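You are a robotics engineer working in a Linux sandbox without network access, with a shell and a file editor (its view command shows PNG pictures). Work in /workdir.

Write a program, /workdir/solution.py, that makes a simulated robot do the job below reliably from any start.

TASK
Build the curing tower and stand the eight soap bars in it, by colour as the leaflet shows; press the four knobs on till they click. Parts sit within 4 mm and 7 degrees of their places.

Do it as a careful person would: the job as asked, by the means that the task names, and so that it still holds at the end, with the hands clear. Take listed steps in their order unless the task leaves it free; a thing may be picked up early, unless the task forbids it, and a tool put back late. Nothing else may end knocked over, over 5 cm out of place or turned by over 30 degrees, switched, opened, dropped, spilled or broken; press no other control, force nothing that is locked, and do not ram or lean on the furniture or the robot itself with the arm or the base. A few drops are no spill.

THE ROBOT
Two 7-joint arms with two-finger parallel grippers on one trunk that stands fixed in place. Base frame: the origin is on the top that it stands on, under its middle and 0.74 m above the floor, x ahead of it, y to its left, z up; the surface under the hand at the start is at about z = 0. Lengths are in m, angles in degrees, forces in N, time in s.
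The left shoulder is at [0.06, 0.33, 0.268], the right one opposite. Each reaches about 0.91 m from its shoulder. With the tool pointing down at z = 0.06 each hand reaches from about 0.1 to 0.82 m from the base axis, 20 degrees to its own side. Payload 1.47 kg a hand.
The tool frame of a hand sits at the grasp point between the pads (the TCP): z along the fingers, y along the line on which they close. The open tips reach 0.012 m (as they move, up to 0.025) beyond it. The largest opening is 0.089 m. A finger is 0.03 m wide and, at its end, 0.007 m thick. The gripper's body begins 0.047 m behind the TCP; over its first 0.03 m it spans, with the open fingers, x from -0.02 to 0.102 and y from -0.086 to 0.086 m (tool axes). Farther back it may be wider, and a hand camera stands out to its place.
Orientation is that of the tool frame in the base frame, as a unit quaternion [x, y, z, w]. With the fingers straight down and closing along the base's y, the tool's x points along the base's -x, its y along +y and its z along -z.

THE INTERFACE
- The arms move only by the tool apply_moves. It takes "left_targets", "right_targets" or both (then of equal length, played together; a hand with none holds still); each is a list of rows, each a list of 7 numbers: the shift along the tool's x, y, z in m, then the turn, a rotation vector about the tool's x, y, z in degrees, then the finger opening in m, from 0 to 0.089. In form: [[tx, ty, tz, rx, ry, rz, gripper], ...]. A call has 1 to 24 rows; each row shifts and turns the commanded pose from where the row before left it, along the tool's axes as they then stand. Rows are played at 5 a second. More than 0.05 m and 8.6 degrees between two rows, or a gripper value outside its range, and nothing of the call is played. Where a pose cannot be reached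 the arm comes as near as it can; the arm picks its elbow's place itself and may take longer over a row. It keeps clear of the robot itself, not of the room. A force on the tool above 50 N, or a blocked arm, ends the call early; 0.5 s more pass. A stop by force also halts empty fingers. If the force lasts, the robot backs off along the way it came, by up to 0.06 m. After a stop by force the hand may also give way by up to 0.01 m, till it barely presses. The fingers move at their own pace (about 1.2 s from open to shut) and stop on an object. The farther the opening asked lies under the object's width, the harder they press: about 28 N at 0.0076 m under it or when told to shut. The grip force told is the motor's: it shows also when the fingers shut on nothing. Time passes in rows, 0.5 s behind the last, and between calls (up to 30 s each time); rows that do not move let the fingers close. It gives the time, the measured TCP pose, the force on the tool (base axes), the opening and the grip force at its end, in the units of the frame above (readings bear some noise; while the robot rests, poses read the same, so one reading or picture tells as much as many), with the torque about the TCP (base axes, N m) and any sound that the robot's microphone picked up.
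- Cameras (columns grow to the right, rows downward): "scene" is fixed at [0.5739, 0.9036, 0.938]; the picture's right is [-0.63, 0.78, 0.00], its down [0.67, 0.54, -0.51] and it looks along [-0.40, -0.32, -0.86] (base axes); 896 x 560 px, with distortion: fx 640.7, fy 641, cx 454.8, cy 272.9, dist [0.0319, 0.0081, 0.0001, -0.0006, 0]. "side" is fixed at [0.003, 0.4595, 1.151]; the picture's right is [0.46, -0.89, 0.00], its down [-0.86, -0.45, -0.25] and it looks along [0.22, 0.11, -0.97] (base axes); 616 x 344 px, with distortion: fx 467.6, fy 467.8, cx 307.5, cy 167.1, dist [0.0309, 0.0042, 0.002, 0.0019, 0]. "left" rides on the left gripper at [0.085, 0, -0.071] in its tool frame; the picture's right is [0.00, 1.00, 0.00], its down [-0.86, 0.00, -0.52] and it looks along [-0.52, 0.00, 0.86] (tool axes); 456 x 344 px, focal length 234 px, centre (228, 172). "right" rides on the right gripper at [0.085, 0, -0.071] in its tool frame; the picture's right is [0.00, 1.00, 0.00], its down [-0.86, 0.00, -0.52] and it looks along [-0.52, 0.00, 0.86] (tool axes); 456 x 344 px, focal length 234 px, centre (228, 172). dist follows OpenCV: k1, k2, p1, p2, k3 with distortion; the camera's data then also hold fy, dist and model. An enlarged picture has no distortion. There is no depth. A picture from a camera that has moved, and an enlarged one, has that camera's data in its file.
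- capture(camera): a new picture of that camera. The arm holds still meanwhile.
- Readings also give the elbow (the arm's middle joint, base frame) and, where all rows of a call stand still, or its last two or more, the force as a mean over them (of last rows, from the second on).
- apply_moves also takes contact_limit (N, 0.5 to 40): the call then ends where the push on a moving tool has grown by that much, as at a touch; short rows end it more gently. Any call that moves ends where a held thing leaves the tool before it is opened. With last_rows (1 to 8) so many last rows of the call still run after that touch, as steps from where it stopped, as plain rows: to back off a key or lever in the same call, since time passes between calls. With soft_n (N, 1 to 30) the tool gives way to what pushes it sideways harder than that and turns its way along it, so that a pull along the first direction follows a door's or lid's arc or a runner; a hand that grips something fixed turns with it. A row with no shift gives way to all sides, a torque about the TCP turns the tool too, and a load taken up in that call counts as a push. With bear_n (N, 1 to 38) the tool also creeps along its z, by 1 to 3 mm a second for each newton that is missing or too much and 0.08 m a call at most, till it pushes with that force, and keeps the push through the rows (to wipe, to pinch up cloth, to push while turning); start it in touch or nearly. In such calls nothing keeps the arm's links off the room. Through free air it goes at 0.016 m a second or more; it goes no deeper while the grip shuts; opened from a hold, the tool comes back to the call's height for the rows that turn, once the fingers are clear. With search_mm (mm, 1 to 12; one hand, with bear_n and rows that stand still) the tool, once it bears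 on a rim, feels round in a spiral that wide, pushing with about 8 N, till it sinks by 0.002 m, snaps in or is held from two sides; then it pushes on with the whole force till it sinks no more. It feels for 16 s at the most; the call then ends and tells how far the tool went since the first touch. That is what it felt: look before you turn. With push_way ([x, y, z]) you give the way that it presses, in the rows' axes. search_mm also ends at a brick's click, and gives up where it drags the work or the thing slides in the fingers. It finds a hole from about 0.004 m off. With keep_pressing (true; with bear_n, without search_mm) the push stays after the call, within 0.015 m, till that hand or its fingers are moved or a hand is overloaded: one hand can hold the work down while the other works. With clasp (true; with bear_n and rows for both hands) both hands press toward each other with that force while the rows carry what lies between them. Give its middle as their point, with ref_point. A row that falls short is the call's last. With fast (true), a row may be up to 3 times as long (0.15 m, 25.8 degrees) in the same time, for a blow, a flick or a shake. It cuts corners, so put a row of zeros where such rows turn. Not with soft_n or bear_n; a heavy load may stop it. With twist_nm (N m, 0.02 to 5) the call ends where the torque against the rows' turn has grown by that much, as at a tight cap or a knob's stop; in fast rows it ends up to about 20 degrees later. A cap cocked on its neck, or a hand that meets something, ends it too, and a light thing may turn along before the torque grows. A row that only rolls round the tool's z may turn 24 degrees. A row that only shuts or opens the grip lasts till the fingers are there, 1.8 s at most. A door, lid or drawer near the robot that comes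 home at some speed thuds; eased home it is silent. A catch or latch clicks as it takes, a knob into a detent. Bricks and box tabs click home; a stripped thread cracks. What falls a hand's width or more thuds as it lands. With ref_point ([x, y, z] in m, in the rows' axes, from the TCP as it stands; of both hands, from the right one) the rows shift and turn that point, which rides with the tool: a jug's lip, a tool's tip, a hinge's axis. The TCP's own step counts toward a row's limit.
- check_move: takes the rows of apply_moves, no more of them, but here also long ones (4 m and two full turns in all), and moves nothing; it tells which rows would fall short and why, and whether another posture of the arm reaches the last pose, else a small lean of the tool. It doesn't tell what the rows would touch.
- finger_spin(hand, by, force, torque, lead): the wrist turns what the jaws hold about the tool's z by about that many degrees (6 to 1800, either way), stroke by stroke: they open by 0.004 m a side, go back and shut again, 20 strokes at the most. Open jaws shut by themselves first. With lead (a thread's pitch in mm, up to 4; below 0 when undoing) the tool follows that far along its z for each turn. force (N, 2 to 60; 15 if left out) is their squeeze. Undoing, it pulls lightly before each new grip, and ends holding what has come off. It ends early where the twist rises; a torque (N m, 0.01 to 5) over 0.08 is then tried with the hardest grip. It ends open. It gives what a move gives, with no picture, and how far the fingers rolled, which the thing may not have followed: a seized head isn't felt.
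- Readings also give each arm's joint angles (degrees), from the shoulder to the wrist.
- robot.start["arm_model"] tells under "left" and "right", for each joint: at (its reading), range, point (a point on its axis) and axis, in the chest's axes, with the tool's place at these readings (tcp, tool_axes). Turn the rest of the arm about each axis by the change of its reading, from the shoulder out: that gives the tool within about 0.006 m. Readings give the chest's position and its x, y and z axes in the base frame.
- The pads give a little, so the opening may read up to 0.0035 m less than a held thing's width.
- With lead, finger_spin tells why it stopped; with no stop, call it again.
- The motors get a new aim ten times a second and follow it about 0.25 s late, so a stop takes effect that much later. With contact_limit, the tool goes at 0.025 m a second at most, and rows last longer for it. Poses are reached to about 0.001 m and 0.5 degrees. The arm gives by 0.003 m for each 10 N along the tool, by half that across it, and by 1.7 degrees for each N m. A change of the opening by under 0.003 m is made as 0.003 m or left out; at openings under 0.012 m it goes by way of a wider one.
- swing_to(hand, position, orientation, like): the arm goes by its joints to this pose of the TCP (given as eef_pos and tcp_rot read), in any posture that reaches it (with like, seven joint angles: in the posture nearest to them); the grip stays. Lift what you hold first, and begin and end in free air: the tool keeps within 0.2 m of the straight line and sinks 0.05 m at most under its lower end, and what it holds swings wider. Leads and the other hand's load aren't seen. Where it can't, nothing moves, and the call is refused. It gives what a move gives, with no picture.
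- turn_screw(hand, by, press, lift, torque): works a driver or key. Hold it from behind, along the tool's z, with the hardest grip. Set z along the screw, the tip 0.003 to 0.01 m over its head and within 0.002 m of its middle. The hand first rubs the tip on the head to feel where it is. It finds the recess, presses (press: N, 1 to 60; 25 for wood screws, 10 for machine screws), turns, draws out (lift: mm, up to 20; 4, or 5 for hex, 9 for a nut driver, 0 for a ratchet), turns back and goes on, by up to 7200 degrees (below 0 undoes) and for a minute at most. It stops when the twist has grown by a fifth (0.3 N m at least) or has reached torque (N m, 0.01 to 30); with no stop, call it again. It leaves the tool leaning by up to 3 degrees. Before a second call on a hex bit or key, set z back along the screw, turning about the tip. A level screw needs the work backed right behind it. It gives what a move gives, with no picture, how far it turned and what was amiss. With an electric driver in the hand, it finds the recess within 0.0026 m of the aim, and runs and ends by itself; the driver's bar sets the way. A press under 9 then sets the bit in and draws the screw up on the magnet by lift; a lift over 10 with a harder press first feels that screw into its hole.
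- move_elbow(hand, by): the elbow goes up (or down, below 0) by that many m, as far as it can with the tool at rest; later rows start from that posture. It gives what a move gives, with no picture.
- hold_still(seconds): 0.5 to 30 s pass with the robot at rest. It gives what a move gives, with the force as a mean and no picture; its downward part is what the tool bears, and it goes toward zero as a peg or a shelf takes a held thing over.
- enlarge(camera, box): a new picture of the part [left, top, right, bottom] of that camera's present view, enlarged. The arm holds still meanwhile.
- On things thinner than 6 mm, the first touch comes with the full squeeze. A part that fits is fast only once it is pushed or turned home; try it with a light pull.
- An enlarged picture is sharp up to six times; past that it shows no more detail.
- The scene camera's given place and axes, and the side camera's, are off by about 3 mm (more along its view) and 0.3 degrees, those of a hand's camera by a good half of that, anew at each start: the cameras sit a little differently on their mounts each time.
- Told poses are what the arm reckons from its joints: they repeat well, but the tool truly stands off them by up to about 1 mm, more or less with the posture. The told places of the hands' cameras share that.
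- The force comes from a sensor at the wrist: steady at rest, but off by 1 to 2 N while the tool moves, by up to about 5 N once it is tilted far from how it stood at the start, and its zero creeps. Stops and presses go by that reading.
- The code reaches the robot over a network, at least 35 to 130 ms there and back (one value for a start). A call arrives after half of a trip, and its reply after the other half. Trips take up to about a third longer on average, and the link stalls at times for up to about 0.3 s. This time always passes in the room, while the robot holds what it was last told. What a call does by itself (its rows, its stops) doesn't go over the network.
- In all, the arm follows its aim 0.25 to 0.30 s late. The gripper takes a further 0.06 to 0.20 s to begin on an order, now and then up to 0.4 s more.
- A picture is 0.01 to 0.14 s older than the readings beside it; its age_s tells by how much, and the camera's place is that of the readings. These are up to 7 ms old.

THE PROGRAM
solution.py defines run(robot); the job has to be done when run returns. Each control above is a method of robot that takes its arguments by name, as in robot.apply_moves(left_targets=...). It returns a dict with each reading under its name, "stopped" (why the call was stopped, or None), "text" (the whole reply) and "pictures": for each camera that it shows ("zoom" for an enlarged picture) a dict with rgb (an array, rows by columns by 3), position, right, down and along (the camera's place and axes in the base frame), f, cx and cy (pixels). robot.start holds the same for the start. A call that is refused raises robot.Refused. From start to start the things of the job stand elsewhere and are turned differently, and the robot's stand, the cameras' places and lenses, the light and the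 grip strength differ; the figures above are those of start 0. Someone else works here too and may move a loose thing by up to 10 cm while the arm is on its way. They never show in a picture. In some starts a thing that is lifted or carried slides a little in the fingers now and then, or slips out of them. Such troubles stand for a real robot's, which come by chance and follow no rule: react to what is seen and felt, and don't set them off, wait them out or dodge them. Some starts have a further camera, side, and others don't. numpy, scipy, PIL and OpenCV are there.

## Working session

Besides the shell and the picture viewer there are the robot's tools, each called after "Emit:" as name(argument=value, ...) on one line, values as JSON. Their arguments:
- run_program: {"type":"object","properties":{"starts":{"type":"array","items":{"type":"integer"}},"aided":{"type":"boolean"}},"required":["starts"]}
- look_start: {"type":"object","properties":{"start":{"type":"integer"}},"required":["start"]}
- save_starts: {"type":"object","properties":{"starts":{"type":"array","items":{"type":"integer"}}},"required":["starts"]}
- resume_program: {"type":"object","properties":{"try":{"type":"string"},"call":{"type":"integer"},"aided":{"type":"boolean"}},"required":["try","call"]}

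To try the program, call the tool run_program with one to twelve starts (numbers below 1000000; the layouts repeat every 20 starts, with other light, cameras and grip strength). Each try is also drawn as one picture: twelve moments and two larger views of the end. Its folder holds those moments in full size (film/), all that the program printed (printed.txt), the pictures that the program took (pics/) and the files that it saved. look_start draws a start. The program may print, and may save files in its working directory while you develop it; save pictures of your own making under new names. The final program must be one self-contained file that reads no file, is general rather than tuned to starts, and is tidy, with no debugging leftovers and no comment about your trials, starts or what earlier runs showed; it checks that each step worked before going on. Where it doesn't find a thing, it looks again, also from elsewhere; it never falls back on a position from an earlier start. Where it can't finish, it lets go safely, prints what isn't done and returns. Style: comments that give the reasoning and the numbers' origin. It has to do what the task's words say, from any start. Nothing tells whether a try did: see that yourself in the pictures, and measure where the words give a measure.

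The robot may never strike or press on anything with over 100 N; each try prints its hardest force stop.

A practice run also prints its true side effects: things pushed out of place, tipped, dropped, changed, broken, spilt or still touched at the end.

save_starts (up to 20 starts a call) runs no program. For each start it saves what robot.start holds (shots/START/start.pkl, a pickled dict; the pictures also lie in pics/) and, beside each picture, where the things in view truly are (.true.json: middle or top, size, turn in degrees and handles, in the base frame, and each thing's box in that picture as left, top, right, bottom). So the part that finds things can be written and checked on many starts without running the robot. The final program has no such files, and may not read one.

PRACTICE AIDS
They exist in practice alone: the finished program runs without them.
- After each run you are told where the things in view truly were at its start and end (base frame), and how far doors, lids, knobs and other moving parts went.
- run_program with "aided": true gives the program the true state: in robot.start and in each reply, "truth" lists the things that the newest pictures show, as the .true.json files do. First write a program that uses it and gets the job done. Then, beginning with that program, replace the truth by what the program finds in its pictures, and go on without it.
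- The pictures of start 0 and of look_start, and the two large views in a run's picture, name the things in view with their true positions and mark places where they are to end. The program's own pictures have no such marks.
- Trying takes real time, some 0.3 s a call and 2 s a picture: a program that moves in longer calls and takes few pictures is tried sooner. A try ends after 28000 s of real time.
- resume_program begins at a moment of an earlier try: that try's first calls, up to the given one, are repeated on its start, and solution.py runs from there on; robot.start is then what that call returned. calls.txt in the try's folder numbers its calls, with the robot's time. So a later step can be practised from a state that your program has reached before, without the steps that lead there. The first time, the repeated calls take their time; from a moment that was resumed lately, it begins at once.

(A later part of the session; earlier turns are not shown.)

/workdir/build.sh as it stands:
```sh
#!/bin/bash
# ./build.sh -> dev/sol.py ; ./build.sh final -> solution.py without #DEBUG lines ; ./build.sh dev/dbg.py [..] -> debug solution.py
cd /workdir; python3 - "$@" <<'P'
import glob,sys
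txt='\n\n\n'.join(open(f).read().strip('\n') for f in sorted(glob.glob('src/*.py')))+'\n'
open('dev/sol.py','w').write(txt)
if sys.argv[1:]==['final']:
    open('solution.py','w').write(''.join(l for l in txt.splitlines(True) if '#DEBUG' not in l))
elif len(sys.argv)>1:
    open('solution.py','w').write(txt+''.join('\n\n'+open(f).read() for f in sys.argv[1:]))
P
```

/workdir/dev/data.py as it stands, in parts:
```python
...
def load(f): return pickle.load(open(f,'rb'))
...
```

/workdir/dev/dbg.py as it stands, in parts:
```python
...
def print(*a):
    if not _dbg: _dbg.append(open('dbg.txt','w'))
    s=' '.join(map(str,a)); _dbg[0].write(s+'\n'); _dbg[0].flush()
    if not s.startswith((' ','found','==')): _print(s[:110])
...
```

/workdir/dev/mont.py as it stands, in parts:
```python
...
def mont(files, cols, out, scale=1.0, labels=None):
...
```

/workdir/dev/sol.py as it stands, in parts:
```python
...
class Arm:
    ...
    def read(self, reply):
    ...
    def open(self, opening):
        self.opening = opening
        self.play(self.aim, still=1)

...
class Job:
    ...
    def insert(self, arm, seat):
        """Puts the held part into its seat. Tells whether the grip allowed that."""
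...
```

Emit:
run_program(starts=[100,101,102,103,104,105,106,107,108,109], aided=false)

```text
start 100: the program ran to its end; ended at 921 s after 564 calls; force stops 0; side effects: none; picture: runs/035_start100/film.png
truly, at the start (base frame, m): tower base middle [0.215, 0.5, 0.017], turned -90.0 degrees; slatted shelf middle [0.359, 0.511, 0.019], turned -97.0 degrees; tower post middle [0.24, 0.306, 0.066], turned -90.0 degrees; tower post middle [0.24, 0.254, 0.066], turned -90.0 degrees; tower post middle [0.24, 0.202, 0.066], turned -90.0 degrees; tower post middle [0.24, 0.15, 0.066], turned -90.0 degrees; purple soap bar middle [0.098, 0.617, 0.024], turned -63.0 degrees; green soap bar middle [0.368, 0.701, 0.024], turned -133.0 degrees; green soap bar middle [0.071, 0.744, 0.024], turned 135.0 degrees; purple soap bar middle [0.39, 0.781, 0.024], turned 155.0 degrees; yellow soap bar middle [0.179, 0.754, 0.024], turned -112.0 degrees; pink soap bar middle [0.268, 0.84, 0.024], turned -87.0 degrees; pink soap bar middle [0.159, 0.687, 0.024], turned -115.0 degrees; yellow soap bar middle [0.251, 0.658, 0.024], turned -89.0 degrees; post knob middle [0.09, 0.446, 0.012], turned 23.0 degrees; post knob middle [0.34, 0.319, 0.012], turned -11.0 degrees
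truly, at the end (base frame, m): tower base middle [0.215, 0.5, 0.017], turned -90.0 degrees; slatted shelf middle [0.215, 0.5, 0.123], turned -90.0 degrees; tower post middle [0.184, 0.392, 0.072], turned -59.0 degrees; tower post middle [0.246, 0.392, 0.072], turned -44.0 degrees; tower post middle [0.246, 0.608, 0.072], turned 76.0 degrees; tower post middle [0.184, 0.608, 0.072], turned 37.0 degrees; purple soap bar middle [0.215, 0.434, 0.041], turned -90.0 degrees; green soap bar middle [0.215, 0.476, 0.041], turned -90.0 degrees; green soap bar middle [0.215, 0.524, 0.041], turned 90.0 degrees; purple soap bar middle [0.214, 0.566, 0.041], turned 90.0 degrees; yellow soap bar middle [0.215, 0.434, 0.137], turned 90.0 degrees; pink soap bar middle [0.215, 0.476, 0.137], turned -90.0 degrees; pink soap bar middle [0.215, 0.525, 0.137], turned -90.0 degrees; yellow soap bar middle [0.215, 0.567, 0.137], turned -90.0 degrees; post knob middle [0.184, 0.608, 0.132], turned -6.0 degrees; post knob middle [0.184, 0.392, 0.132], turned 19.0 degrees
purple bar: the part slipped out of the fingers
green bar: the part slipped out of the fingers
The tower is complete.

start 101: the program ran to its end; ended at 830 s after 507 calls; force stops 0; side effects: none; picture: runs/035_start101/film.png
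truly, at the start (base frame, m): tower base middle [0.213, 0.293, 0.017], turned -92.0 degrees; slatted shelf middle [0.375, 0.29, 0.019], turned 106.0 degrees; tower post middle [0.21, 0.114, 0.066], turned -82.0 degrees; tower post middle [0.217, 0.062, 0.066], turned -82.0 degrees; tower post middle [0.224, 0.011, 0.066], turned -82.0 degrees; tower post middle [0.231, -0.041, 0.066], turned -82.0 degrees; purple soap bar middle [0.003, 0.429, 0.024], turned 44.0 degrees; green soap bar middle [0.364, 0.49, 0.024], turned -72.0 degrees; green soap bar middle [0.061, 0.516, 0.024], turned 137.0 degrees; purple soap bar middle [0.321, 0.558, 0.024], turned -56.0 degrees; yellow soap bar middle [0.198, 0.49, 0.024], turned -83.0 degrees; pink soap bar middle [0.372, 0.638, 0.024], turned 66.0 degrees; pink soap bar middle [0.17, 0.549, 0.024], turned -73.0 degrees; yellow soap bar middle [0.279, 0.461, 0.024], turned -94.0 degrees; post knob middle [0.417, 0.117, 0.012], turned 23.0 degrees; post knob middle [0.295, -0.048, 0.012], turned 150.0 degrees
truly, at the end (base frame, m): tower base middle [0.212, 0.293, 0.017], turned -92.0 degrees; slatted shelf middle [0.212, 0.293, 0.123], turned 88.0 degrees; tower post middle [0.239, 0.184, 0.072], turned -63.0 degrees; tower post middle [0.177, 0.186, 0.072], turned -37.0 degrees; tower post middle [0.247, 0.4, 0.072], turned 0.0 degrees; tower post middle [0.185, 0.403, 0.072], turned -19.0 degrees; purple soap bar middle [0.214, 0.359, 0.041], turned -91.0 degrees; green soap bar middle [0.212, 0.27, 0.041], turned 88.0 degrees; green soap bar middle [0.213, 0.318, 0.041], turned 87.0 degrees; purple soap bar middle [0.211, 0.227, 0.041], turned 88.0 degrees; yellow soap bar middle [0.211, 0.227, 0.137], turned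 -91.0 degrees; pink soap bar middle [0.213, 0.317, 0.137], turned 88.0 degrees; pink soap bar middle [0.212, 0.269, 0.137], turned -92.0 degrees; yellow soap bar middle [0.215, 0.359, 0.137], turned -92.0 degrees; post knob middle [0.185, 0.403, 0.132], turned 147.0 degrees; post knob middle [0.177, 0.186, 0.132], turned 157.0 degrees
The tower is complete.

start 102: the program ran to its end; ended at 875 s after 533 calls; force stops 0; side effects: none; picture: runs/035_start102/film.png
truly, at the start (base frame, m): tower base middle [0.203, 0.412, 0.017], turned -93.0 degrees; slatted shelf middle [0.369, 0.382, 0.019], turned -98.0 degrees; tower post middle [0.25, 0.213, 0.066], turned -83.0 degrees; tower post middle [0.257, 0.162, 0.066], turned -83.0 degrees; tower post middle [0.263, 0.11, 0.066], turned -83.0 degrees; tower post middle [0.269, 0.058, 0.066], turned -83.0 degrees; purple soap bar middle [0.081, 0.511, 0.024], turned 31.0 degrees; green soap bar middle [0.377, 0.618, 0.024], turned -109.0 degrees; green soap bar middle [0.213, 0.693, 0.024], turned -173.0 degrees; purple soap bar middle [0.298, 0.623, 0.024], turned -95.0 degrees; yellow soap bar middle [0.085, 0.612, 0.024], turned -79.0 degrees; pink soap bar middle [0.371, 0.712, 0.024], turned -65.0 degrees; pink soap bar middle [0.14, 0.692, 0.024], turned 98.0 degrees; yellow soap bar middle [0.201, 0.601, 0.024], turned 55.0 degrees; post knob middle [0.159, 0.114, 0.012], turned 142.0 degrees; post knob middle [0.075, 0.185, 0.012], turned -177.0 degrees
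truly, at the end (base frame, m): tower base middle [0.203, 0.412, 0.017], turned -93.0 degrees; slatted shelf middle [0.203, 0.412, 0.123], turned -93.0 degrees; tower post middle [0.229, 0.302, 0.072], turned -86.0 degrees; tower post middle [0.167, 0.305, 0.072], turned 12.0 degrees; tower post middle [0.239, 0.518, 0.072], turned 5.0 degrees; tower post middle [0.178, 0.521, 0.072], turned 19.0 degrees; purple soap bar middle [0.2, 0.346, 0.041], turned -93.0 degrees; green soap bar middle [0.203, 0.388, 0.041], turned 88.0 degrees; green soap bar middle [0.205, 0.436, 0.041], turned 87.0 degrees; purple soap bar middle [0.206, 0.478, 0.041], turned -92.0 degrees; yellow soap bar middle [0.201, 0.345, 0.137], turned -92.0 degrees; pink soap bar middle [0.204, 0.435, 0.137], turned -93.0 degrees; pink soap bar middle [0.203, 0.388, 0.137], turned 87.0 degrees; yellow soap bar middle [0.207, 0.478, 0.137], turned -93.0 degrees; post knob middle [0.167, 0.305, 0.132], turned -175.0 degrees; post knob middle [0.178, 0.521, 0.132], turned -75.0 degrees
purple bar: the part slipped out of the fingers
The tower is complete.

start 103: the program ran to its end; ended at 892 s after 543 calls; force stops 0; side effects: none; picture: runs/035_start103/film.png
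truly, at the start (base frame, m): tower base middle [0.224, 0.396, 0.017], turned 84.0 degrees; slatted shelf middle [0.385, 0.509, 0.019], turned 89.0 degrees; tower post middle [0.201, 0.209, 0.066], turned -96.0 degrees; tower post middle [0.195, 0.157, 0.066], turned -96.0 degrees; tower post middle [0.19, 0.105, 0.066], turned -96.0 degrees; tower post middle [0.184, 0.054, 0.066], turned -96.0 degrees; purple soap bar middle [0.02, 0.497, 0.024], turned -121.0 degrees; green soap bar middle [0.2, 0.681, 0.024], turned -101.0 degrees; green soap bar middle [0.179, 0.748, 0.024], turned 3.0 degrees; purple soap bar middle [0.319, 0.668, 0.024], turned -88.0 degrees; yellow soap bar middle [0.102, 0.565, 0.024], turned -99.0 degrees; pink soap bar middle [0.29, 0.73, 0.024], turned -55.0 degrees; pink soap bar middle [0.131, 0.667, 0.024], turned -1.0 degrees; yellow soap bar middle [0.258, 0.58, 0.024], turned -121.0 degrees; post knob middle [0.259, 0.223, 0.012], turned 54.0 degrees; post knob middle [0.321, 0.297, 0.012], turned 2.0 degrees
truly, at the end (base frame, m): tower base middle [0.224, 0.396, 0.017], turned 84.0 degrees; slatted shelf middle [0.224, 0.396, 0.123], turned 84.0 degrees; tower post middle [0.243, 0.285, 0.072], turned -58.0 degrees; tower post middle [0.267, 0.5, 0.072], turned 3.0 degrees; tower post middle [0.205, 0.506, 0.072], turned 23.0 degrees; purple soap bar middle [0.217, 0.329, 0.041], turned 84.0 degrees; green soap bar middle [0.222, 0.372, 0.041], turned 84.0 degrees; green soap bar middle [0.227, 0.42, 0.041], turned 84.0 degrees; purple soap bar middle [0.23, 0.461, 0.041], turned -96.0 degrees; yellow soap bar middle [0.216, 0.33, 0.137], turned 84.0 degrees; pink soap bar middle [0.227, 0.42, 0.137], turned -97.0 degrees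; pink soap bar middle [0.222, 0.372, 0.137], turned -97.0 degrees; yellow soap bar middle [0.232, 0.462, 0.137], turned 84.0 degrees; post knob middle [0.205, 0.506, 0.132], turned 121.0 degrees; post knob middle [0.181, 0.292, 0.132], turned -4.0 degrees; post knob middle [0.243, 0.285, 0.132], turned -49.0 degrees
knob: the fingers shut to 0 mm
The tower is complete.

start 104: the program ran to its end; ended at 894 s after 533 calls; force stops 0; side effects: none; picture: runs/035_start104/film.png
truly, at the start (base frame, m): tower base middle [0.243, 0.392, 0.017], turned -93.0 degrees; slatted shelf middle [0.402, 0.537, 0.019], turned 94.0 degrees; tower post middle [0.288, 0.19, 0.066], turned -118.0 degrees; tower post middle [0.264, 0.144, 0.066], turned -118.0 degrees; tower post middle [0.239, 0.098, 0.066], turned -118.0 degrees; tower post middle [0.215, 0.052, 0.066], turned -118.0 degrees; purple soap bar middle [0.13, 0.526, 0.024], turned -150.0 degrees; green soap bar middle [0.208, 0.577, 0.024], turned -94.0 degrees; green soap bar middle [0.047, 0.724, 0.024], turned -112.0 degrees; purple soap bar middle [0.297, 0.638, 0.024], turned -79.0 degrees; yellow soap bar middle [0.086, 0.612, 0.024], turned -109.0 degrees; pink soap bar middle [0.258, 0.704, 0.024], turned -78.0 degrees; pink soap bar middle [0.178, 0.652, 0.024], turned 67.0 degrees; yellow soap bar middle [0.302, 0.555, 0.024], turned -89.0 degrees; post knob middle [0.106, 0.421, 0.012], turned -73.0 degrees; post knob middle [0.102, 0.207, 0.012], turned 177.0 degrees
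truly, at the end (base frame, m): tower base middle [0.243, 0.392, 0.017], turned -93.0 degrees; slatted shelf middle [0.243, 0.392, 0.123], turned 88.0 degrees; tower post middle [0.269, 0.282, 0.072], turned -89.0 degrees; tower post middle [0.207, 0.285, 0.072], turned -60.0 degrees; tower post middle [0.279, 0.498, 0.072], turned -30.0 degrees; tower post middle [0.217, 0.501, 0.072], turned -13.0 degrees; purple soap bar middle [0.24, 0.326, 0.041], turned 87.0 degrees; green soap bar middle [0.241, 0.368, 0.041], turned -92.0 degrees; green soap bar middle [0.244, 0.416, 0.041], turned 87.0 degrees; purple soap bar middle [0.245, 0.458, 0.041], turned -93.0 degrees; yellow soap bar middle [0.241, 0.326, 0.137], turned -93.0 degrees; pink soap bar middle [0.244, 0.416, 0.137], turned -92.0 degrees; pink soap bar middle [0.242, 0.368, 0.137], turned 88.0 degrees; yellow soap bar middle [0.246, 0.458, 0.137], turned -92.0 degrees; post knob middle [0.217, 0.501, 0.132], turned -106.0 degrees; post knob middle [0.279, 0.498, 0.132], turned -110.0 degrees
yellow bar: the part slipped out of the fingers
The tower is complete.

start 105: the program ran to its end; ended at 876 s after 513 calls; force stops 0; side effects: none; picture: runs/035_start105/film.png
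truly, at the start (base frame, m): tower base middle [0.215, 0.2, 0.017], turned -90.0 degrees; slatted shelf middle [0.381, 0.207, 0.019], turned -96.0 degrees; tower post middle [0.26, 0.007, 0.066], turned -94.0 degrees; tower post middle [0.256, -0.044, 0.066], turned -94.0 degrees; tower post middle [0.252, -0.096, 0.066], turned -94.0 degrees; tower post middle [0.248, -0.148, 0.066], turned -94.0 degrees; purple soap bar middle [0.201, 0.375, 0.024], turned -94.0 degrees; green soap bar middle [0.413, 0.441, 0.024], turned -88.0 degrees; green soap bar middle [0.165, 0.547, 0.024], turned -98.0 degrees; purple soap bar middle [0.268, 0.447, 0.024], turned 111.0 degrees; yellow soap bar middle [0.155, 0.426, 0.024], turned -101.0 degrees; pink soap bar middle [0.357, 0.539, 0.024], turned -34.0 degrees; pink soap bar middle [0.188, 0.489, 0.024], turned -78.0 degrees; yellow soap bar middle [0.315, 0.383, 0.024], turned -95.0 degrees; post knob middle [0.05, -0.161, 0.012], turned 11.0 degrees; post knob middle [0.338, 0.031, 0.012], turned -24.0 degrees
truly, at the end (base frame, m): tower base middle [0.215, 0.2, 0.017], turned -90.0 degrees; slatted shelf middle [0.215, 0.2, 0.123], turned -90.0 degrees; tower post middle [0.246, 0.092, 0.072], turned -82.0 degrees; tower post middle [0.184, 0.092, 0.072], turned -97.0 degrees; tower post middle [0.246, 0.308, 0.072], turned -63.0 degrees; tower post middle [0.184, 0.308, 0.072], turned -64.0 degrees; purple soap bar middle [0.215, 0.266, 0.041], turned -90.0 degrees; green soap bar middle [0.215, 0.176, 0.041], turned -90.0 degrees; green soap bar middle [0.215, 0.224, 0.041], turned -90.0 degrees; purple soap bar middle [0.215, 0.134, 0.041], turned 90.0 degrees; yellow soap bar middle [0.215, 0.265, 0.137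], turned -90.0 degrees; pink soap bar middle [0.214, 0.175, 0.137], turned -90.0 degrees; pink soap bar middle [0.215, 0.223, 0.137], turned -90.0 degrees; yellow soap bar middle [0.215, 0.134, 0.137], turned -90.0 degrees; post knob middle [0.246, 0.308, 0.132], turned -93.0 degrees; post knob middle [0.246, 0.092, 0.132], turned -27.0 degrees
knob: the tower had to be looked at from on high
The tower is complete.

start 106: the program ran to its end; ended at 898 s after 541 calls; force stops 0; side effects: none; picture: runs/035_start106/film.png
truly, at the start (base frame, m): tower base middle [0.207, 0.298, 0.017], turned -91.0 degrees; slatted shelf middle [0.343, 0.3, 0.019], turned -90.0 degrees; tower post middle [0.21, 0.103, 0.066], turned -72.0 degrees; tower post middle [0.226, 0.054, 0.066], turned -72.0 degrees; tower post middle [0.242, 0.004, 0.066], turned -72.0 degrees; tower post middle [0.258, -0.045, 0.066], turned -72.0 degrees; purple soap bar middle [0.076, 0.425, 0.024], turned -84.0 degrees; green soap bar middle [0.378, 0.458, 0.024], turned 90.0 degrees; green soap bar middle [0.062, 0.609, 0.024], turned -124.0 degrees; purple soap bar middle [0.366, 0.551, 0.024], turned -64.0 degrees; yellow soap bar middle [0.212, 0.525, 0.024], turned -110.0 degrees; pink soap bar middle [0.274, 0.582, 0.024], turned -78.0 degrees; pink soap bar middle [0.157, 0.59, 0.024], turned -92.0 degrees; yellow soap bar middle [0.301, 0.5, 0.024], turned -87.0 degrees; post knob middle [0.408, 0.119, 0.012], turned -46.0 degrees; post knob middle [0.043, 0.121, 0.012], turned -9.0 degrees
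truly, at the end (base frame, m): tower base middle [0.206, 0.298, 0.017], turned -91.0 degrees; slatted shelf middle [0.207, 0.298, 0.123], turned -92.0 degrees; tower post middle [0.235, 0.19, 0.072], turned -47.0 degrees; tower post middle [0.173, 0.191, 0.072], turned -133.0 degrees; tower post middle [0.24, 0.406, 0.072], turned 56.0 degrees; tower post middle [0.178, 0.407, 0.072], turned 42.0 degrees; purple soap bar middle [0.209, 0.364, 0.041], turned -91.0 degrees; green soap bar middle [0.206, 0.274, 0.041], turned -91.0 degrees; purple soap bar middle [0.204, 0.233, 0.041], turned 89.0 degrees; yellow soap bar middle [0.209, 0.364, 0.137], turned -91.0 degrees; pink soap bar middle [0.206, 0.275, 0.137], turned -91.0 degrees; pink soap bar middle [0.208, 0.322, 0.137], turned -91.0 degrees; yellow soap bar middle [0.205, 0.232, 0.137], turned -92.0 degrees; post knob middle [0.173, 0.191, 0.132], turned -21.0 degrees; post knob middle [0.24, 0.405, 0.132], turned 168.0 degrees; post knob middle [0.235, 0.19, 0.132], turned -26.0 degrees
purple bar: the part slipped out of the fingers
The tower is complete.

start 107: the program ran to its end; ended at 934 s after 570 calls; force stops 0; side effects: none; picture: runs/035_start107/film.png
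truly, at the start (base frame, m): tower base middle [0.196, 0.39, 0.017], turned -94.0 degrees; slatted shelf middle [0.385, 0.385, 0.019], turned -96.0 degrees; tower post middle [0.23, 0.199, 0.066], turned -91.0 degrees; tower post middle [0.229, 0.147, 0.066], turned -91.0 degrees; tower post middle [0.228, 0.095, 0.066], turned -91.0 degrees; tower post middle [0.228, 0.043, 0.066], turned -91.0 degrees; purple soap bar middle [0.115, 0.582, 0.024], turned -62.0 degrees; green soap bar middle [0.332, 0.626, 0.024], turned 101.0 degrees; green soap bar middle [0.15, 0.679, 0.024], turned -111.0 degrees; purple soap bar middle [0.306, 0.706, 0.024], turned -85.0 degrees; yellow soap bar middle [0.207, 0.608, 0.024], turned -58.0 degrees; pink soap bar middle [0.425, 0.722, 0.024], turned 157.0 degrees; pink soap bar middle [0.237, 0.702, 0.024], turned -30.0 degrees; yellow soap bar middle [0.33, 0.564, 0.024], turned -103.0 degrees; post knob middle [-0.026, 0.162, 0.012], turned -147.0 degrees; post knob middle [0.369, 0.169, 0.012], turned -169.0 degrees
truly, at the end (base frame, m): tower base middle [0.196, 0.39, 0.017], turned -94.0 degrees; slatted shelf middle [0.196, 0.391, 0.123], turned -94.0 degrees; tower post middle [0.236, 0.496, 0.072], turned 9.0 degrees; tower post middle [0.174, 0.501, 0.072], turned 25.0 degrees; purple soap bar middle [0.192, 0.325, 0.041], turned -94.0 degrees; green soap bar middle [0.194, 0.367, 0.041], turned 85.0 degrees; green soap bar middle [0.198, 0.415, 0.041], turned 85.0 degrees; purple soap bar middle [0.201, 0.456, 0.041], turned 85.0 degrees; yellow soap bar middle [0.202, 0.457, 0.137], turned -95.0 degrees; pink soap bar middle [0.197, 0.415, 0.137], turned 85.0 degrees; pink soap bar middle [0.194, 0.367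, 0.137], turned -95.0 degrees; yellow soap bar middle [0.191, 0.325, 0.137], turned -95.0 degrees; post knob middle [0.236, 0.496, 0.132], turned -14.0 degrees; post knob middle [0.219, 0.28, 0.132], turned -129.0 degrees; post knob middle [0.174, 0.501, 0.132], turned -69.0 degrees; post knob middle [0.157, 0.285, 0.132], turned 116.0 degrees
knob: the fingers shut to 0 mm
pink bar: the part slipped out of the fingers
The tower is complete.

start 108: the program ran to its end; ended at 832 s after 499 calls; force stops 0; side effects: none; picture: runs/035_start108/film.png
truly, at the start (base frame, m): tower base middle [0.21, 0.392, 0.017], turned -81.0 degrees; slatted shelf middle [0.347, 0.4, 0.019], turned -89.0 degrees; tower post middle [0.246, 0.205, 0.066], turned -96.0 degrees; tower post middle [0.241, 0.154, 0.066], turned -96.0 degrees; tower post middle [0.236, 0.102, 0.066], turned -96.0 degrees; tower post middle [0.231, 0.05, 0.066], turned -96.0 degrees; purple soap bar middle [0.161, 0.57, 0.024], turned -102.0 degrees; green soap bar middle [0.315, 0.578, 0.024], turned -44.0 degrees; green soap bar middle [0.117, 0.655, 0.024], turned -22.0 degrees; purple soap bar middle [0.356, 0.669, 0.024], turned -51.0 degrees; yellow soap bar middle [0.073, 0.578, 0.024], turned -77.0 degrees; pink soap bar middle [0.355, 0.737, 0.024], turned 105.0 degrees; pink soap bar middle [0.238, 0.566, 0.024], turned 104.0 degrees; yellow soap bar middle [0.371, 0.59, 0.024], turned 5.0 degrees; post knob middle [0.064, 0.516, 0.012], turned 71.0 degrees; post knob middle [0.306, 0.157, 0.012], turned -100.0 degrees
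truly, at the end (base frame, m): tower base middle [0.209, 0.393, 0.017], turned -81.0 degrees; slatted shelf middle [0.209, 0.392, 0.123], turned -80.0 degrees; tower post middle [0.257, 0.29, 0.072], turned -46.0 degrees; tower post middle [0.195, 0.281, 0.072], turned -53.0 degrees; tower post middle [0.222, 0.504, 0.072], turned -15.0 degrees; tower post middle [0.161, 0.494, 0.072], turned 5.0 degrees; purple soap bar middle [0.22, 0.328, 0.041], turned -81.0 degrees; green soap bar middle [0.213, 0.37, 0.041], turned -81.0 degrees; green soap bar middle [0.205, 0.416, 0.041], turned 99.0 degrees; purple soap bar middle [0.199, 0.458, 0.041], turned 99.0 degrees; yellow soap bar middle [0.22, 0.327, 0.137], turned -81.0 degrees; pink soap bar middle [0.213, 0.368, 0.137], turned 99.0 degrees; pink soap bar middle [0.205, 0.416, 0.137], turned 100.0 degrees; yellow soap bar middle [0.199, 0.458, 0.137], turned 99.0 degrees; post knob middle [0.222, 0.504, 0.132], turned 50.0 degrees; post knob middle [0.257, 0.29, 0.132], turned -61.0 degrees
The tower is complete.

start 109: the program ran to its end; ended at 968 s after 569 calls; force stops 0; side effects: none; picture: runs/035_start109/film.png
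truly, at the start (base frame, m): tower base middle [0.232, 0.412, 0.017], turned -90.0 degrees; slatted shelf middle [0.397, 0.393, 0.019], turned 91.0 degrees; tower post middle [0.213, 0.215, 0.066], turned -89.0 degrees; tower post middle [0.214, 0.163, 0.066], turned -89.0 degrees; tower post middle [0.216, 0.111, 0.066], turned -89.0 degrees; tower post middle [0.217, 0.059, 0.066], turned -89.0 degrees; purple soap bar middle [0.091, 0.583, 0.024], turned -60.0 degrees; green soap bar middle [0.384, 0.598, 0.024], turned 94.0 degrees; green soap bar middle [0.101, 0.686, 0.024], turned 72.0 degrees; purple soap bar middle [0.33, 0.665, 0.024], turned 144.0 degrees; yellow soap bar middle [0.251, 0.601, 0.024], turned -97.0 degrees; pink soap bar middle [0.413, 0.654, 0.024], turned 61.0 degrees; pink soap bar middle [0.21, 0.665, 0.024], turned -79.0 degrees; yellow soap bar middle [0.32, 0.555, 0.024], turned 179.0 degrees; post knob middle [0.084, 0.165, 0.012], turned -70.0 degrees; post knob middle [0.136, 0.431, 0.012], turned 56.0 degrees
truly, at the end (base frame, m): tower base middle [0.232, 0.412, 0.017], turned -90.0 degrees; slatted shelf middle [0.232, 0.412, 0.123], turned 90.0 degrees; tower post middle [0.264, 0.304, 0.072], turned -59.0 degrees; tower post middle [0.202, 0.304, 0.072], turned -43.0 degrees; tower post middle [0.262, 0.52, 0.072], turned 13.0 degrees; tower post middle [0.201, 0.52, 0.072], turned 11.0 degrees; green soap bar middle [0.233, 0.388, 0.041], turned -90.0 degrees; green soap bar middle [0.232, 0.436, 0.041], turned 90.0 degrees; purple soap bar middle [0.231, 0.478, 0.041], turned 91.0 degrees; yellow soap bar middle [0.233, 0.347, 0.137], turned -90.0 degrees; pink soap bar middle [0.232, 0.437, 0.137], turned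 91.0 degrees; pink soap bar middle [0.233, 0.388, 0.137], turned -89.0 degrees; yellow soap bar middle [0.231, 0.478, 0.137], turned 90.0 degrees; post knob middle [0.262, 0.52, 0.132], turned 48.0 degrees; post knob middle [0.201, 0.52, 0.132], turned 56.0 degrees; post knob middle [0.264, 0.304, 0.132], turned 108.0 degrees
knob: the fingers shut to 0 mm
yellow bar: the part slipped out of the fingers
The tower is complete.
```

```bash
cd /workdir; ls runs/035_start103 runs/035_start103/pics | head -30; cat runs/035_start103/printed.txt; head -20 runs/035_start103/calls.txt; wc -l runs/035_start103/calls.txt
```

```text
runs/035_start103:
calls.txt
film
film.png
pics
printed.txt
solution.py

runs/035_start103/pics:
000_left.json
000_left.png
000_right.json
000_right.png
000_scene.json
000_scene.png
000_side.json
000_side.png
009_right.json
009_right.png
013_right.json
013_right.png
022_left.json
022_left.png
025_left.json
025_left.png
030_left.json
030_left.png
034_left.json
034_left.png
040_left.json
knob: the fingers shut to 0 mm
The tower is complete.
1 1.9 s apply_moves
2 2.8 s apply_moves
3 3.6 s apply_moves
4 4.5 s apply_moves
5 7.6 s swing_to
6 10.3 s swing_to
7 11.4 s hold_still
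8 11.6 s capture
9 13.5 s swing_to
10 14.6 s hold_still
11 14.8 s capture
12 16.7 s swing_to
13 19.1 s swing_to
14 21.4 s swing_to
15 23.3 s swing_to
16 24.9 s swing_to
17 26.1 s hold_still
18 26.2 s capture
19 28.4 s swing_to
20 29.5 s hold_still
543 runs/035_start103/calls.txt
```

```bash
cd /workdir; cat dev/mont.py | head -20; for s in 103 107 109; do echo "## $s"; python3 - $s <<'E'
import sys,json,glob,re
d=f'runs/035_start{sys.argv[1]}'
calls={int(l.split()[0]):l.split()[1] for l in open(d+'/calls.txt')}
out=[]
for f in sorted(glob.glob(d+'/pics/*.json')):
    n=int(f.split('/')[-1][:3]); j=json.load(open(f))
    if 290<n<450: out.append(f"{n}{f.split('_')[-1][0]}:{[round(x,2) for x in j['position']]}")
print(' '.join(out))
E
done
```

```text
import cv2, numpy as np, sys, os
def mont(files, cols, out, scale=1.0, labels=None):
    ims=[]
    for i,f in enumerate(files):
        im=cv2.imread(f) if isinstance(f,str) else f
        if im is None: im=np.zeros((100,100,3),np.uint8)
        im=cv2.resize(im,None,fx=scale,fy=scale,interpolation=cv2.INTER_AREA if scale<1 else cv2.INTER_CUBIC)
        if labels: cv2.putText(im,str(labels[i]),(5,20),0,0.7,(0,255,255),2)
        ims.append(im)
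    h=max(i.shape[0] for i in ims); w=max(i.shape[1] for i in ims)
    rows=(len(ims)+cols-1)//cols
    M=np.zeros((rows*h,cols*w,3),np.uint8)
    for k,im in enumerate(ims):
        r,c=divmod(k,cols); M[r*h:r*h+im.shape[0],c*w:c*w+im.shape[1]]=im
    cv2.imwrite(out,M)
if __name__=='__main__':
    for j in range(0,20,6):
        ids=list(range(j,min(j+6,20)))
        mont([f'shots/{i}/pics/000_scene.png' for i in ids],2,f'dev/m_scene{j}.png',0.9,ids)
## 103
294l:[0.31, 0.38, 0.28] 298l:[0.31, 0.39, 0.26] 305l:[0.31, 0.39, 0.24] 313l:[0.35, 0.09, 0.17] 321l:[0.32, 0.25, 0.25] 326l:[0.32, 0.25, 0.24] 343l:[0.41, 0.27, 0.16] 352l:[0.27, 0.26, 0.27] 356l:[0.27, 0.26, 0.23] 376l:[0.45, 0.23, 0.17] 387l:[0.53, 0.15, 0.29] 392l:[0.43, 0.33, 0.29] 396l:[0.23, 0.3, 0.18] 402l:[0.4, 0.26, 0.18] 408l:[0.29, 0.29, 0.2] 417l:[0.25, 0.22, 0.18] 425l:[0.3, 0.43, 0.26] 429l:[0.3, 0.43, 0.26] 448l:[0.35, 0.17, 0.16]
## 107
296l:[0.28, 0.38, 0.24] 303l:[0.41, 0.1, 0.17] 312l:[0.3, 0.25, 0.25] 316l:[0.3, 0.25, 0.25] 334l:[0.2, 0.08, 0.14] 345l:[0.24, 0.05, 0.29] 348l:[0.28, 0.25, 0.29] 354l:[0.02, 0.22, 0.2] 361l:[0.09, 0.23, 0.2] 364l:[0.09, 0.23, 0.2] 371l:[0.24, 0.04, 0.15] 379l:[0.25, 0.25, 0.23] 383l:[0.25, 0.25, 0.22] 401l:[-0.05, 0.07, 0.16] 412l:[0.32, 0.54, 0.45] 416l:[0.32, 0.54, 0.23] 436l:[0.03, 0.09, 0.14] 445l:[0.27, 0.55, 0.26] 449l:[0.27, 0.55, 0.22]
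## 109
292l:[0.32, 0.41, 0.26] 300l:[0.32, 0.41, 0.24] 306l:[0.37, 0.12, 0.17] 314l:[0.35, 0.3, 0.25] 319l:[0.35, 0.3, 0.24] 337l:[0.32, 0.29, 0.18] 347l:[0.43, 0.19, 0.29] 350l:[0.42, 0.31, 0.29] 355l:[0.25, 0.08, 0.18] 358l:[0.32, 0.07, 0.18] 362l:[0.37, 0.22, 0.18] 367l:[0.32, 0.23, 0.18] 376l:[0.15, 0.36, 0.29] 380l:[0.15, 0.36, 0.26] 399l:[0.09, 0.07, 0.16] 409l:[0.35, 0.57, 0.24] 413l:[0.35, 0.57, 0.23] 432l:[0.15, 0.42, 0.21] 440l:[0.22, 0.51, 0.29] 444l:[0.22, 0.5, 0.28]
```

```bash
cd /workdir; python3 - <<'E'
import sys; sys.path.insert(0,'dev')
from mont import mont
L=[(103,376),(103,387),(103,417),(107,334),(107,345),(107,371),(109,337),(109,347),(109,367)]
mont([f'runs/035_start{s}/pics/{n:03d}_left.png' for s,n in L],3,'/tmp/a.png',1.0,[f'{s}/{n}' for s,n in L])
E
sed -n 372,388p runs/035_start103/calls.txt | tr '\n' ';'
```

```text
372 625.2 s hold_still;373 625.3 s capture;374 626.3 s apply_moves;375 629.7 s apply_moves;376 631.4 s apply_moves;377 632.8 s apply_moves;378 634.6 s apply_moves;379 636.4 s swing_to;380 637.6 s hold_still;381 637.7 s capture;382 639.3 s apply_moves;383 640.2 s apply_moves;384 641.4 s hold_still;385 641.5 s capture;386 643.0 s apply_moves;387 643.9 s apply_moves;388 646.0 s apply_moves;
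```

View /tmp/a.png

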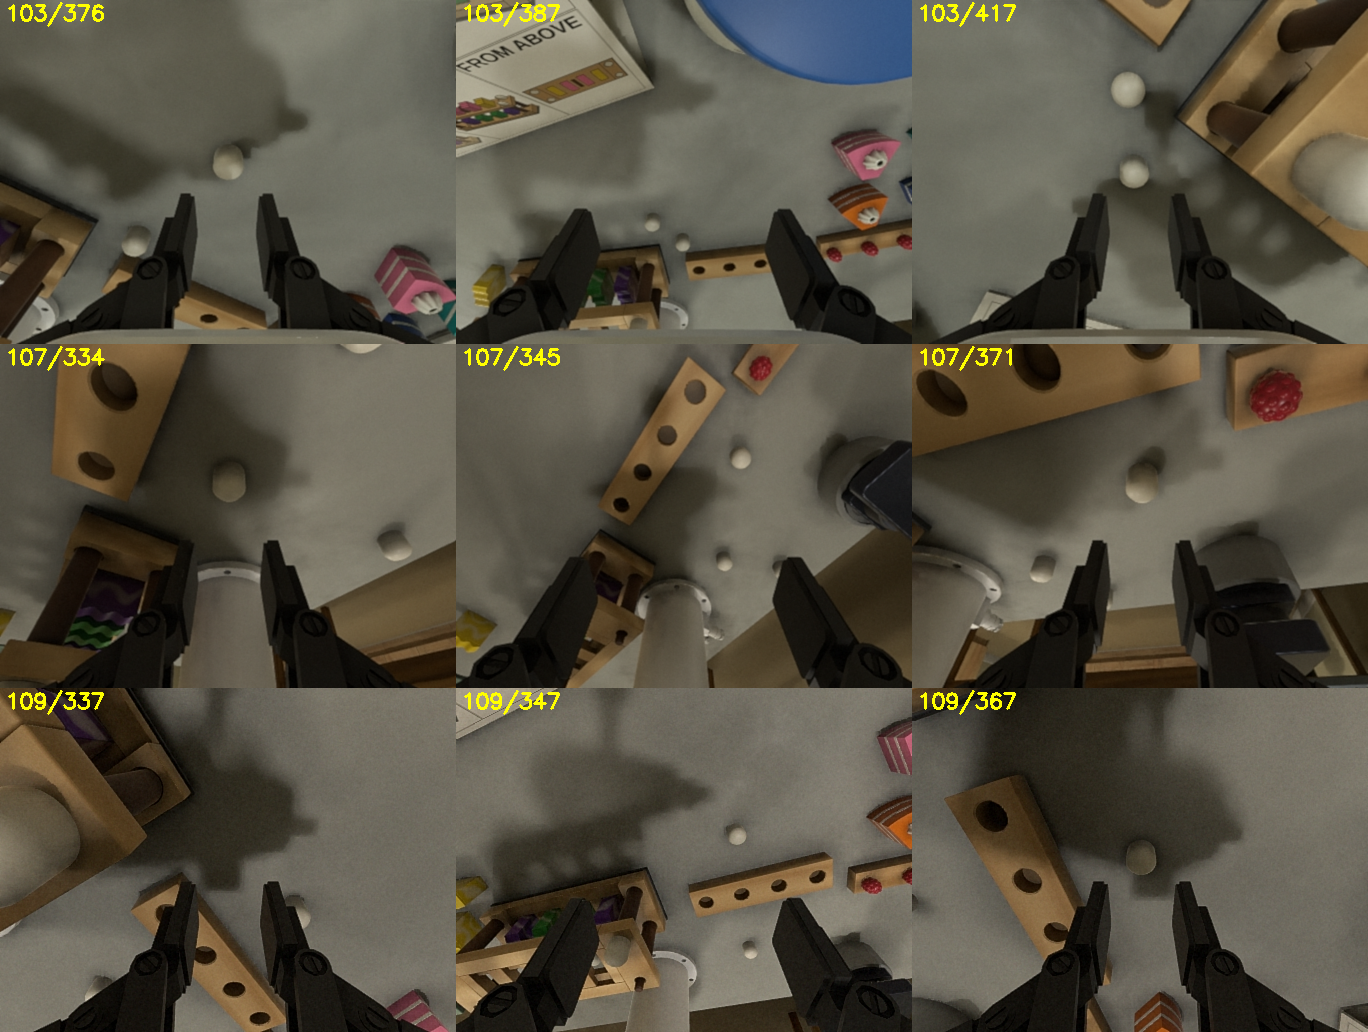

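```bash
cd /workdir; python3 - <<'E'
import json,numpy as np
def hit(s,n,u,v,z=0.012):
    j=json.load(open(f'runs/035_start{s}/pics/{n:03d}_left.json'))
    d=np.array(j['along'])+np.array(j['right'])*(u-j['cx'])/j['f']+np.array(j['down'])*(v-j['cy'])/j['f']
    p=np.array(j['position']); return (p+d*(z-p[2])/d[2])[:2].round(3).tolist()
print('103 before',hit(103,376,228,162),hit(103,376,135,240),'after',hit(103,387,652-456,222),hit(103,387,683-456,242))
print('107 before',hit(107,334,229,481-344),hit(107,334,395,545-344),hit(107,334,362,-8),'after',hit(107,345,740-456,458-344),hit(107,345,724-456,562-344),hit(107,345,780-456,568-344))
print('109 expected',hit(109,337,228,170),'after',hit(109,347,737-456,835-688),hit(109,347,750-456,949-688))
E
grep -o '"[a-z ]*knob[^}]*' shots/7/pics/*.true.json | head -3 | cut -c1-250; sed -n 328,340p runs/035_start107/calls.txt | tr '\n' ';'
```

```text
103 before [0.381, 0.19] [0.266, 0.224] after [0.317, 0.258] [0.265, 0.222]
107 before [0.147, 0.173] [-0.026, 0.16] [0.136, 0.072] after [0.141, 0.068] [0.056, 0.2] [-0.022, 0.16]
109 expected [0.282, 0.231] after [0.305, 0.153] [0.094, 0.164]
shots/7/pics/000_left.true.json:"post knob", "centre": [-0.026, 0.162, 0.012], "size": [0.023, 0.023, 0.023], "yaw": -147.0, "tilt": 0, "foot_top_z": [0.0, 0.023]
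shots/7/pics/000_left.true.json:"post knob", "centre": [0.369, 0.169, 0.012], "size": [0.023, 0.023, 0.023], "yaw": -169.0, "tilt": 0, "foot_top_z": [0.0, 0.023]
shots/7/pics/000_right.true.json:"post knob", "centre": [-0.026, 0.162, 0.012], "size": [0.023, 0.023, 0.023], "yaw": -147.0, "tilt": 0, "foot_top_z": [0.0, 0.023]
328 526.5 s apply_moves;329 527.5 s hold_still;330 527.6 s capture;331 528.6 s apply_moves;332 531.9 s apply_moves;333 533.5 s apply_moves;334 534.9 s apply_moves;335 536.2 s apply_moves;336 537.9 s swing_to;337 538.9 s hold_still;338 539.0 s capture;339 542.2 s apply_moves;340 543.0 s apply_moves;
```

```bash
cd /workdir; ls runs/035_start100/film; cat > dev/ends.py <<'E'
# ends.py RUN out.png : crop of the finished tower from the last scene frame + last hand-camera view of the lower deck
import sys,glob,json,cv2,numpy as np
sys.path.insert(0,'dev')
from mont import mont
ims,labs=[],[]
for d in sorted(glob.glob(f'runs/{sys.argv[1]}_start*'),key=lambda d:int(d.split('start')[1])):
    s=int(d.split('start')[1])
    im=cv2.imread(sorted(f for f in glob.glob(d+'/film/*.png') if f.split('/')[-1][0].isdigit())[-1])
    j=json.load(open(d+'/pics/000_scene.json'))
    t=json.load(open(f'shots/{s%20}/pics/000_scene.true.json')); t=t if isinstance(t,list) else t.get('things',t)
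    c=np.array(next(o for f in glob.glob(f'shots/{s%20}/pics/*.true.json') for o in json.load(open(f)) if o['name']=='tower base')['centre'])+(0,0,.07)
    p=c-j['position']; z=p@j['along']; k=im.shape[1]/(2*j['cx'])
    u,v=int((j['cx']+j['f']*(p@j['right'])/z)*k),int((j['cy']+j['f']*(p@j['down'])/z)*k); r=int(85*k)
    ims.append(cv2.resize(im[max(v-r,0):v+r,max(u-r,0):u+r],(300,300),interpolation=cv2.INTER_CUBIC)); labs.append(s)
mont(ims,5,sys.argv[2],1.0,labs)
E
python3 dev/ends.py 035 /tmp/a.png
```

```text
00_0s.png
01_25s.png
02_77s.png
03_131s.png
04_165s.png
05_206s.png
06_276s.png
07_345s.png
08_459s.png
09_634s.png
10_784s.png
11_921s.pngTraceback (most recent call last):
  File "/workdir/dev/ends.py", line 11, in <module>
    c=np.array(next(o for f in glob.glob(f'shots/{s%20}/pics/*.true.json') for o in json.load(open(f)) if o['name']=='tower base')['centre'])+(0,0,.07)
               ~~~~^^^^^^^^^^^^^^^^^^^^^^^^^^^^^^^^^^^^^^^^^^^^^^^^^^^^^^^^^^^^^^^^^^^^^^^^^^^^^^^^^^^^^^^^^^^^^^^^^^^^^^^^^^^^^^^
  File "/workdir/dev/ends.py", line 11, in <genexpr>
    c=np.array(next(o for f in glob.glob(f'shots/{s%20}/pics/*.true.json') for o in json.load(open(f)) if o['name']=='tower base')['centre'])+(0,0,.07)
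                                                                                                          ~^^^^^^^^
TypeError: string indices must be integers, not 'str'
```

View /tmp/a.png

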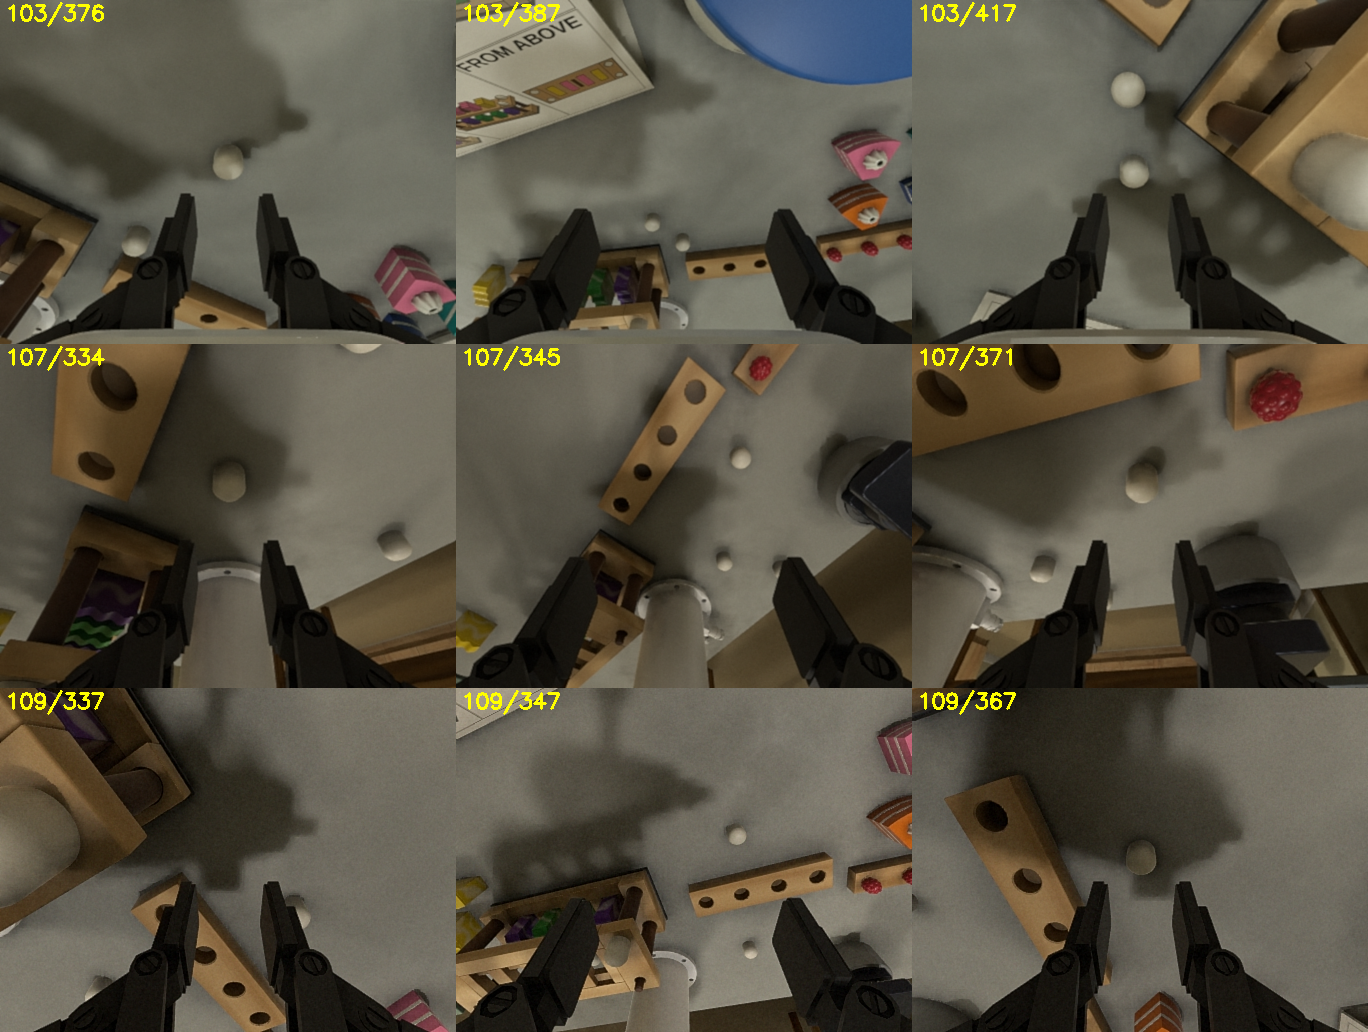

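```bash
cd /workdir; head -c 200 shots/0/pics/000_scene.true.json; echo; python3 - <<'E'
s=open('dev/ends.py').read()
s=s.replace("    t=json.load(open(f'shots/{s%20}/pics/000_scene.true.json')); t=t if isinstance(t,list) else t.get('things',t)\n","")
s=s.replace("for o in json.load(open(f)) if","for o in next(v for v in json.load(open(f)).values() if isinstance(v,list) and (not v or isinstance(v[0],dict))) if")
open('dev/ends.py','w').write(s)
E
python3 dev/ends.py 035 /tmp/b.png
```

```text
{"time_s": 0.0, "things": [{"name": "tower base", "centre": [0.215, 0.5, 0.017], "size": [0.256, 0.1, 0.034], "yaw": -90.0, "tilt": 0, "foot_top_z": [0.0, 0.034], "box": [327, 217, 482, 349]}, {"name"
```

View /tmp/b.png

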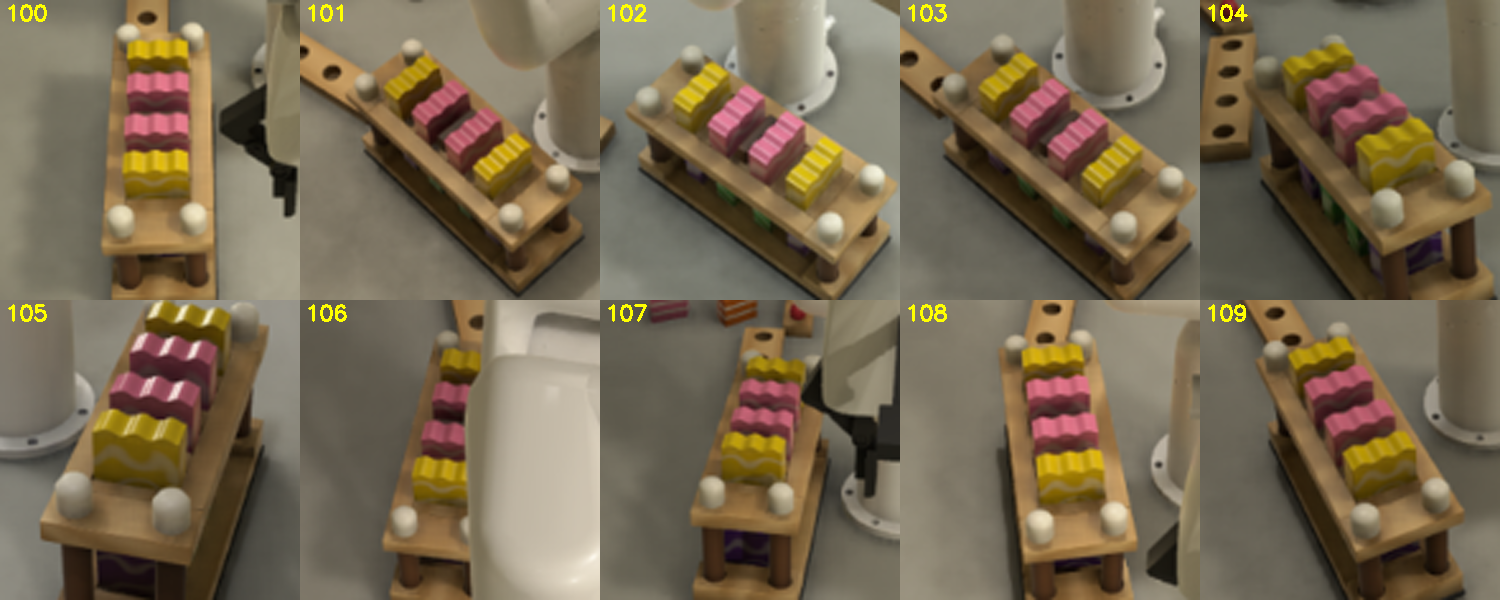

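```bash
cd /workdir; ./build.sh dev/dbg.py; python3 -c "import solution"
```

```text
(no output)
```

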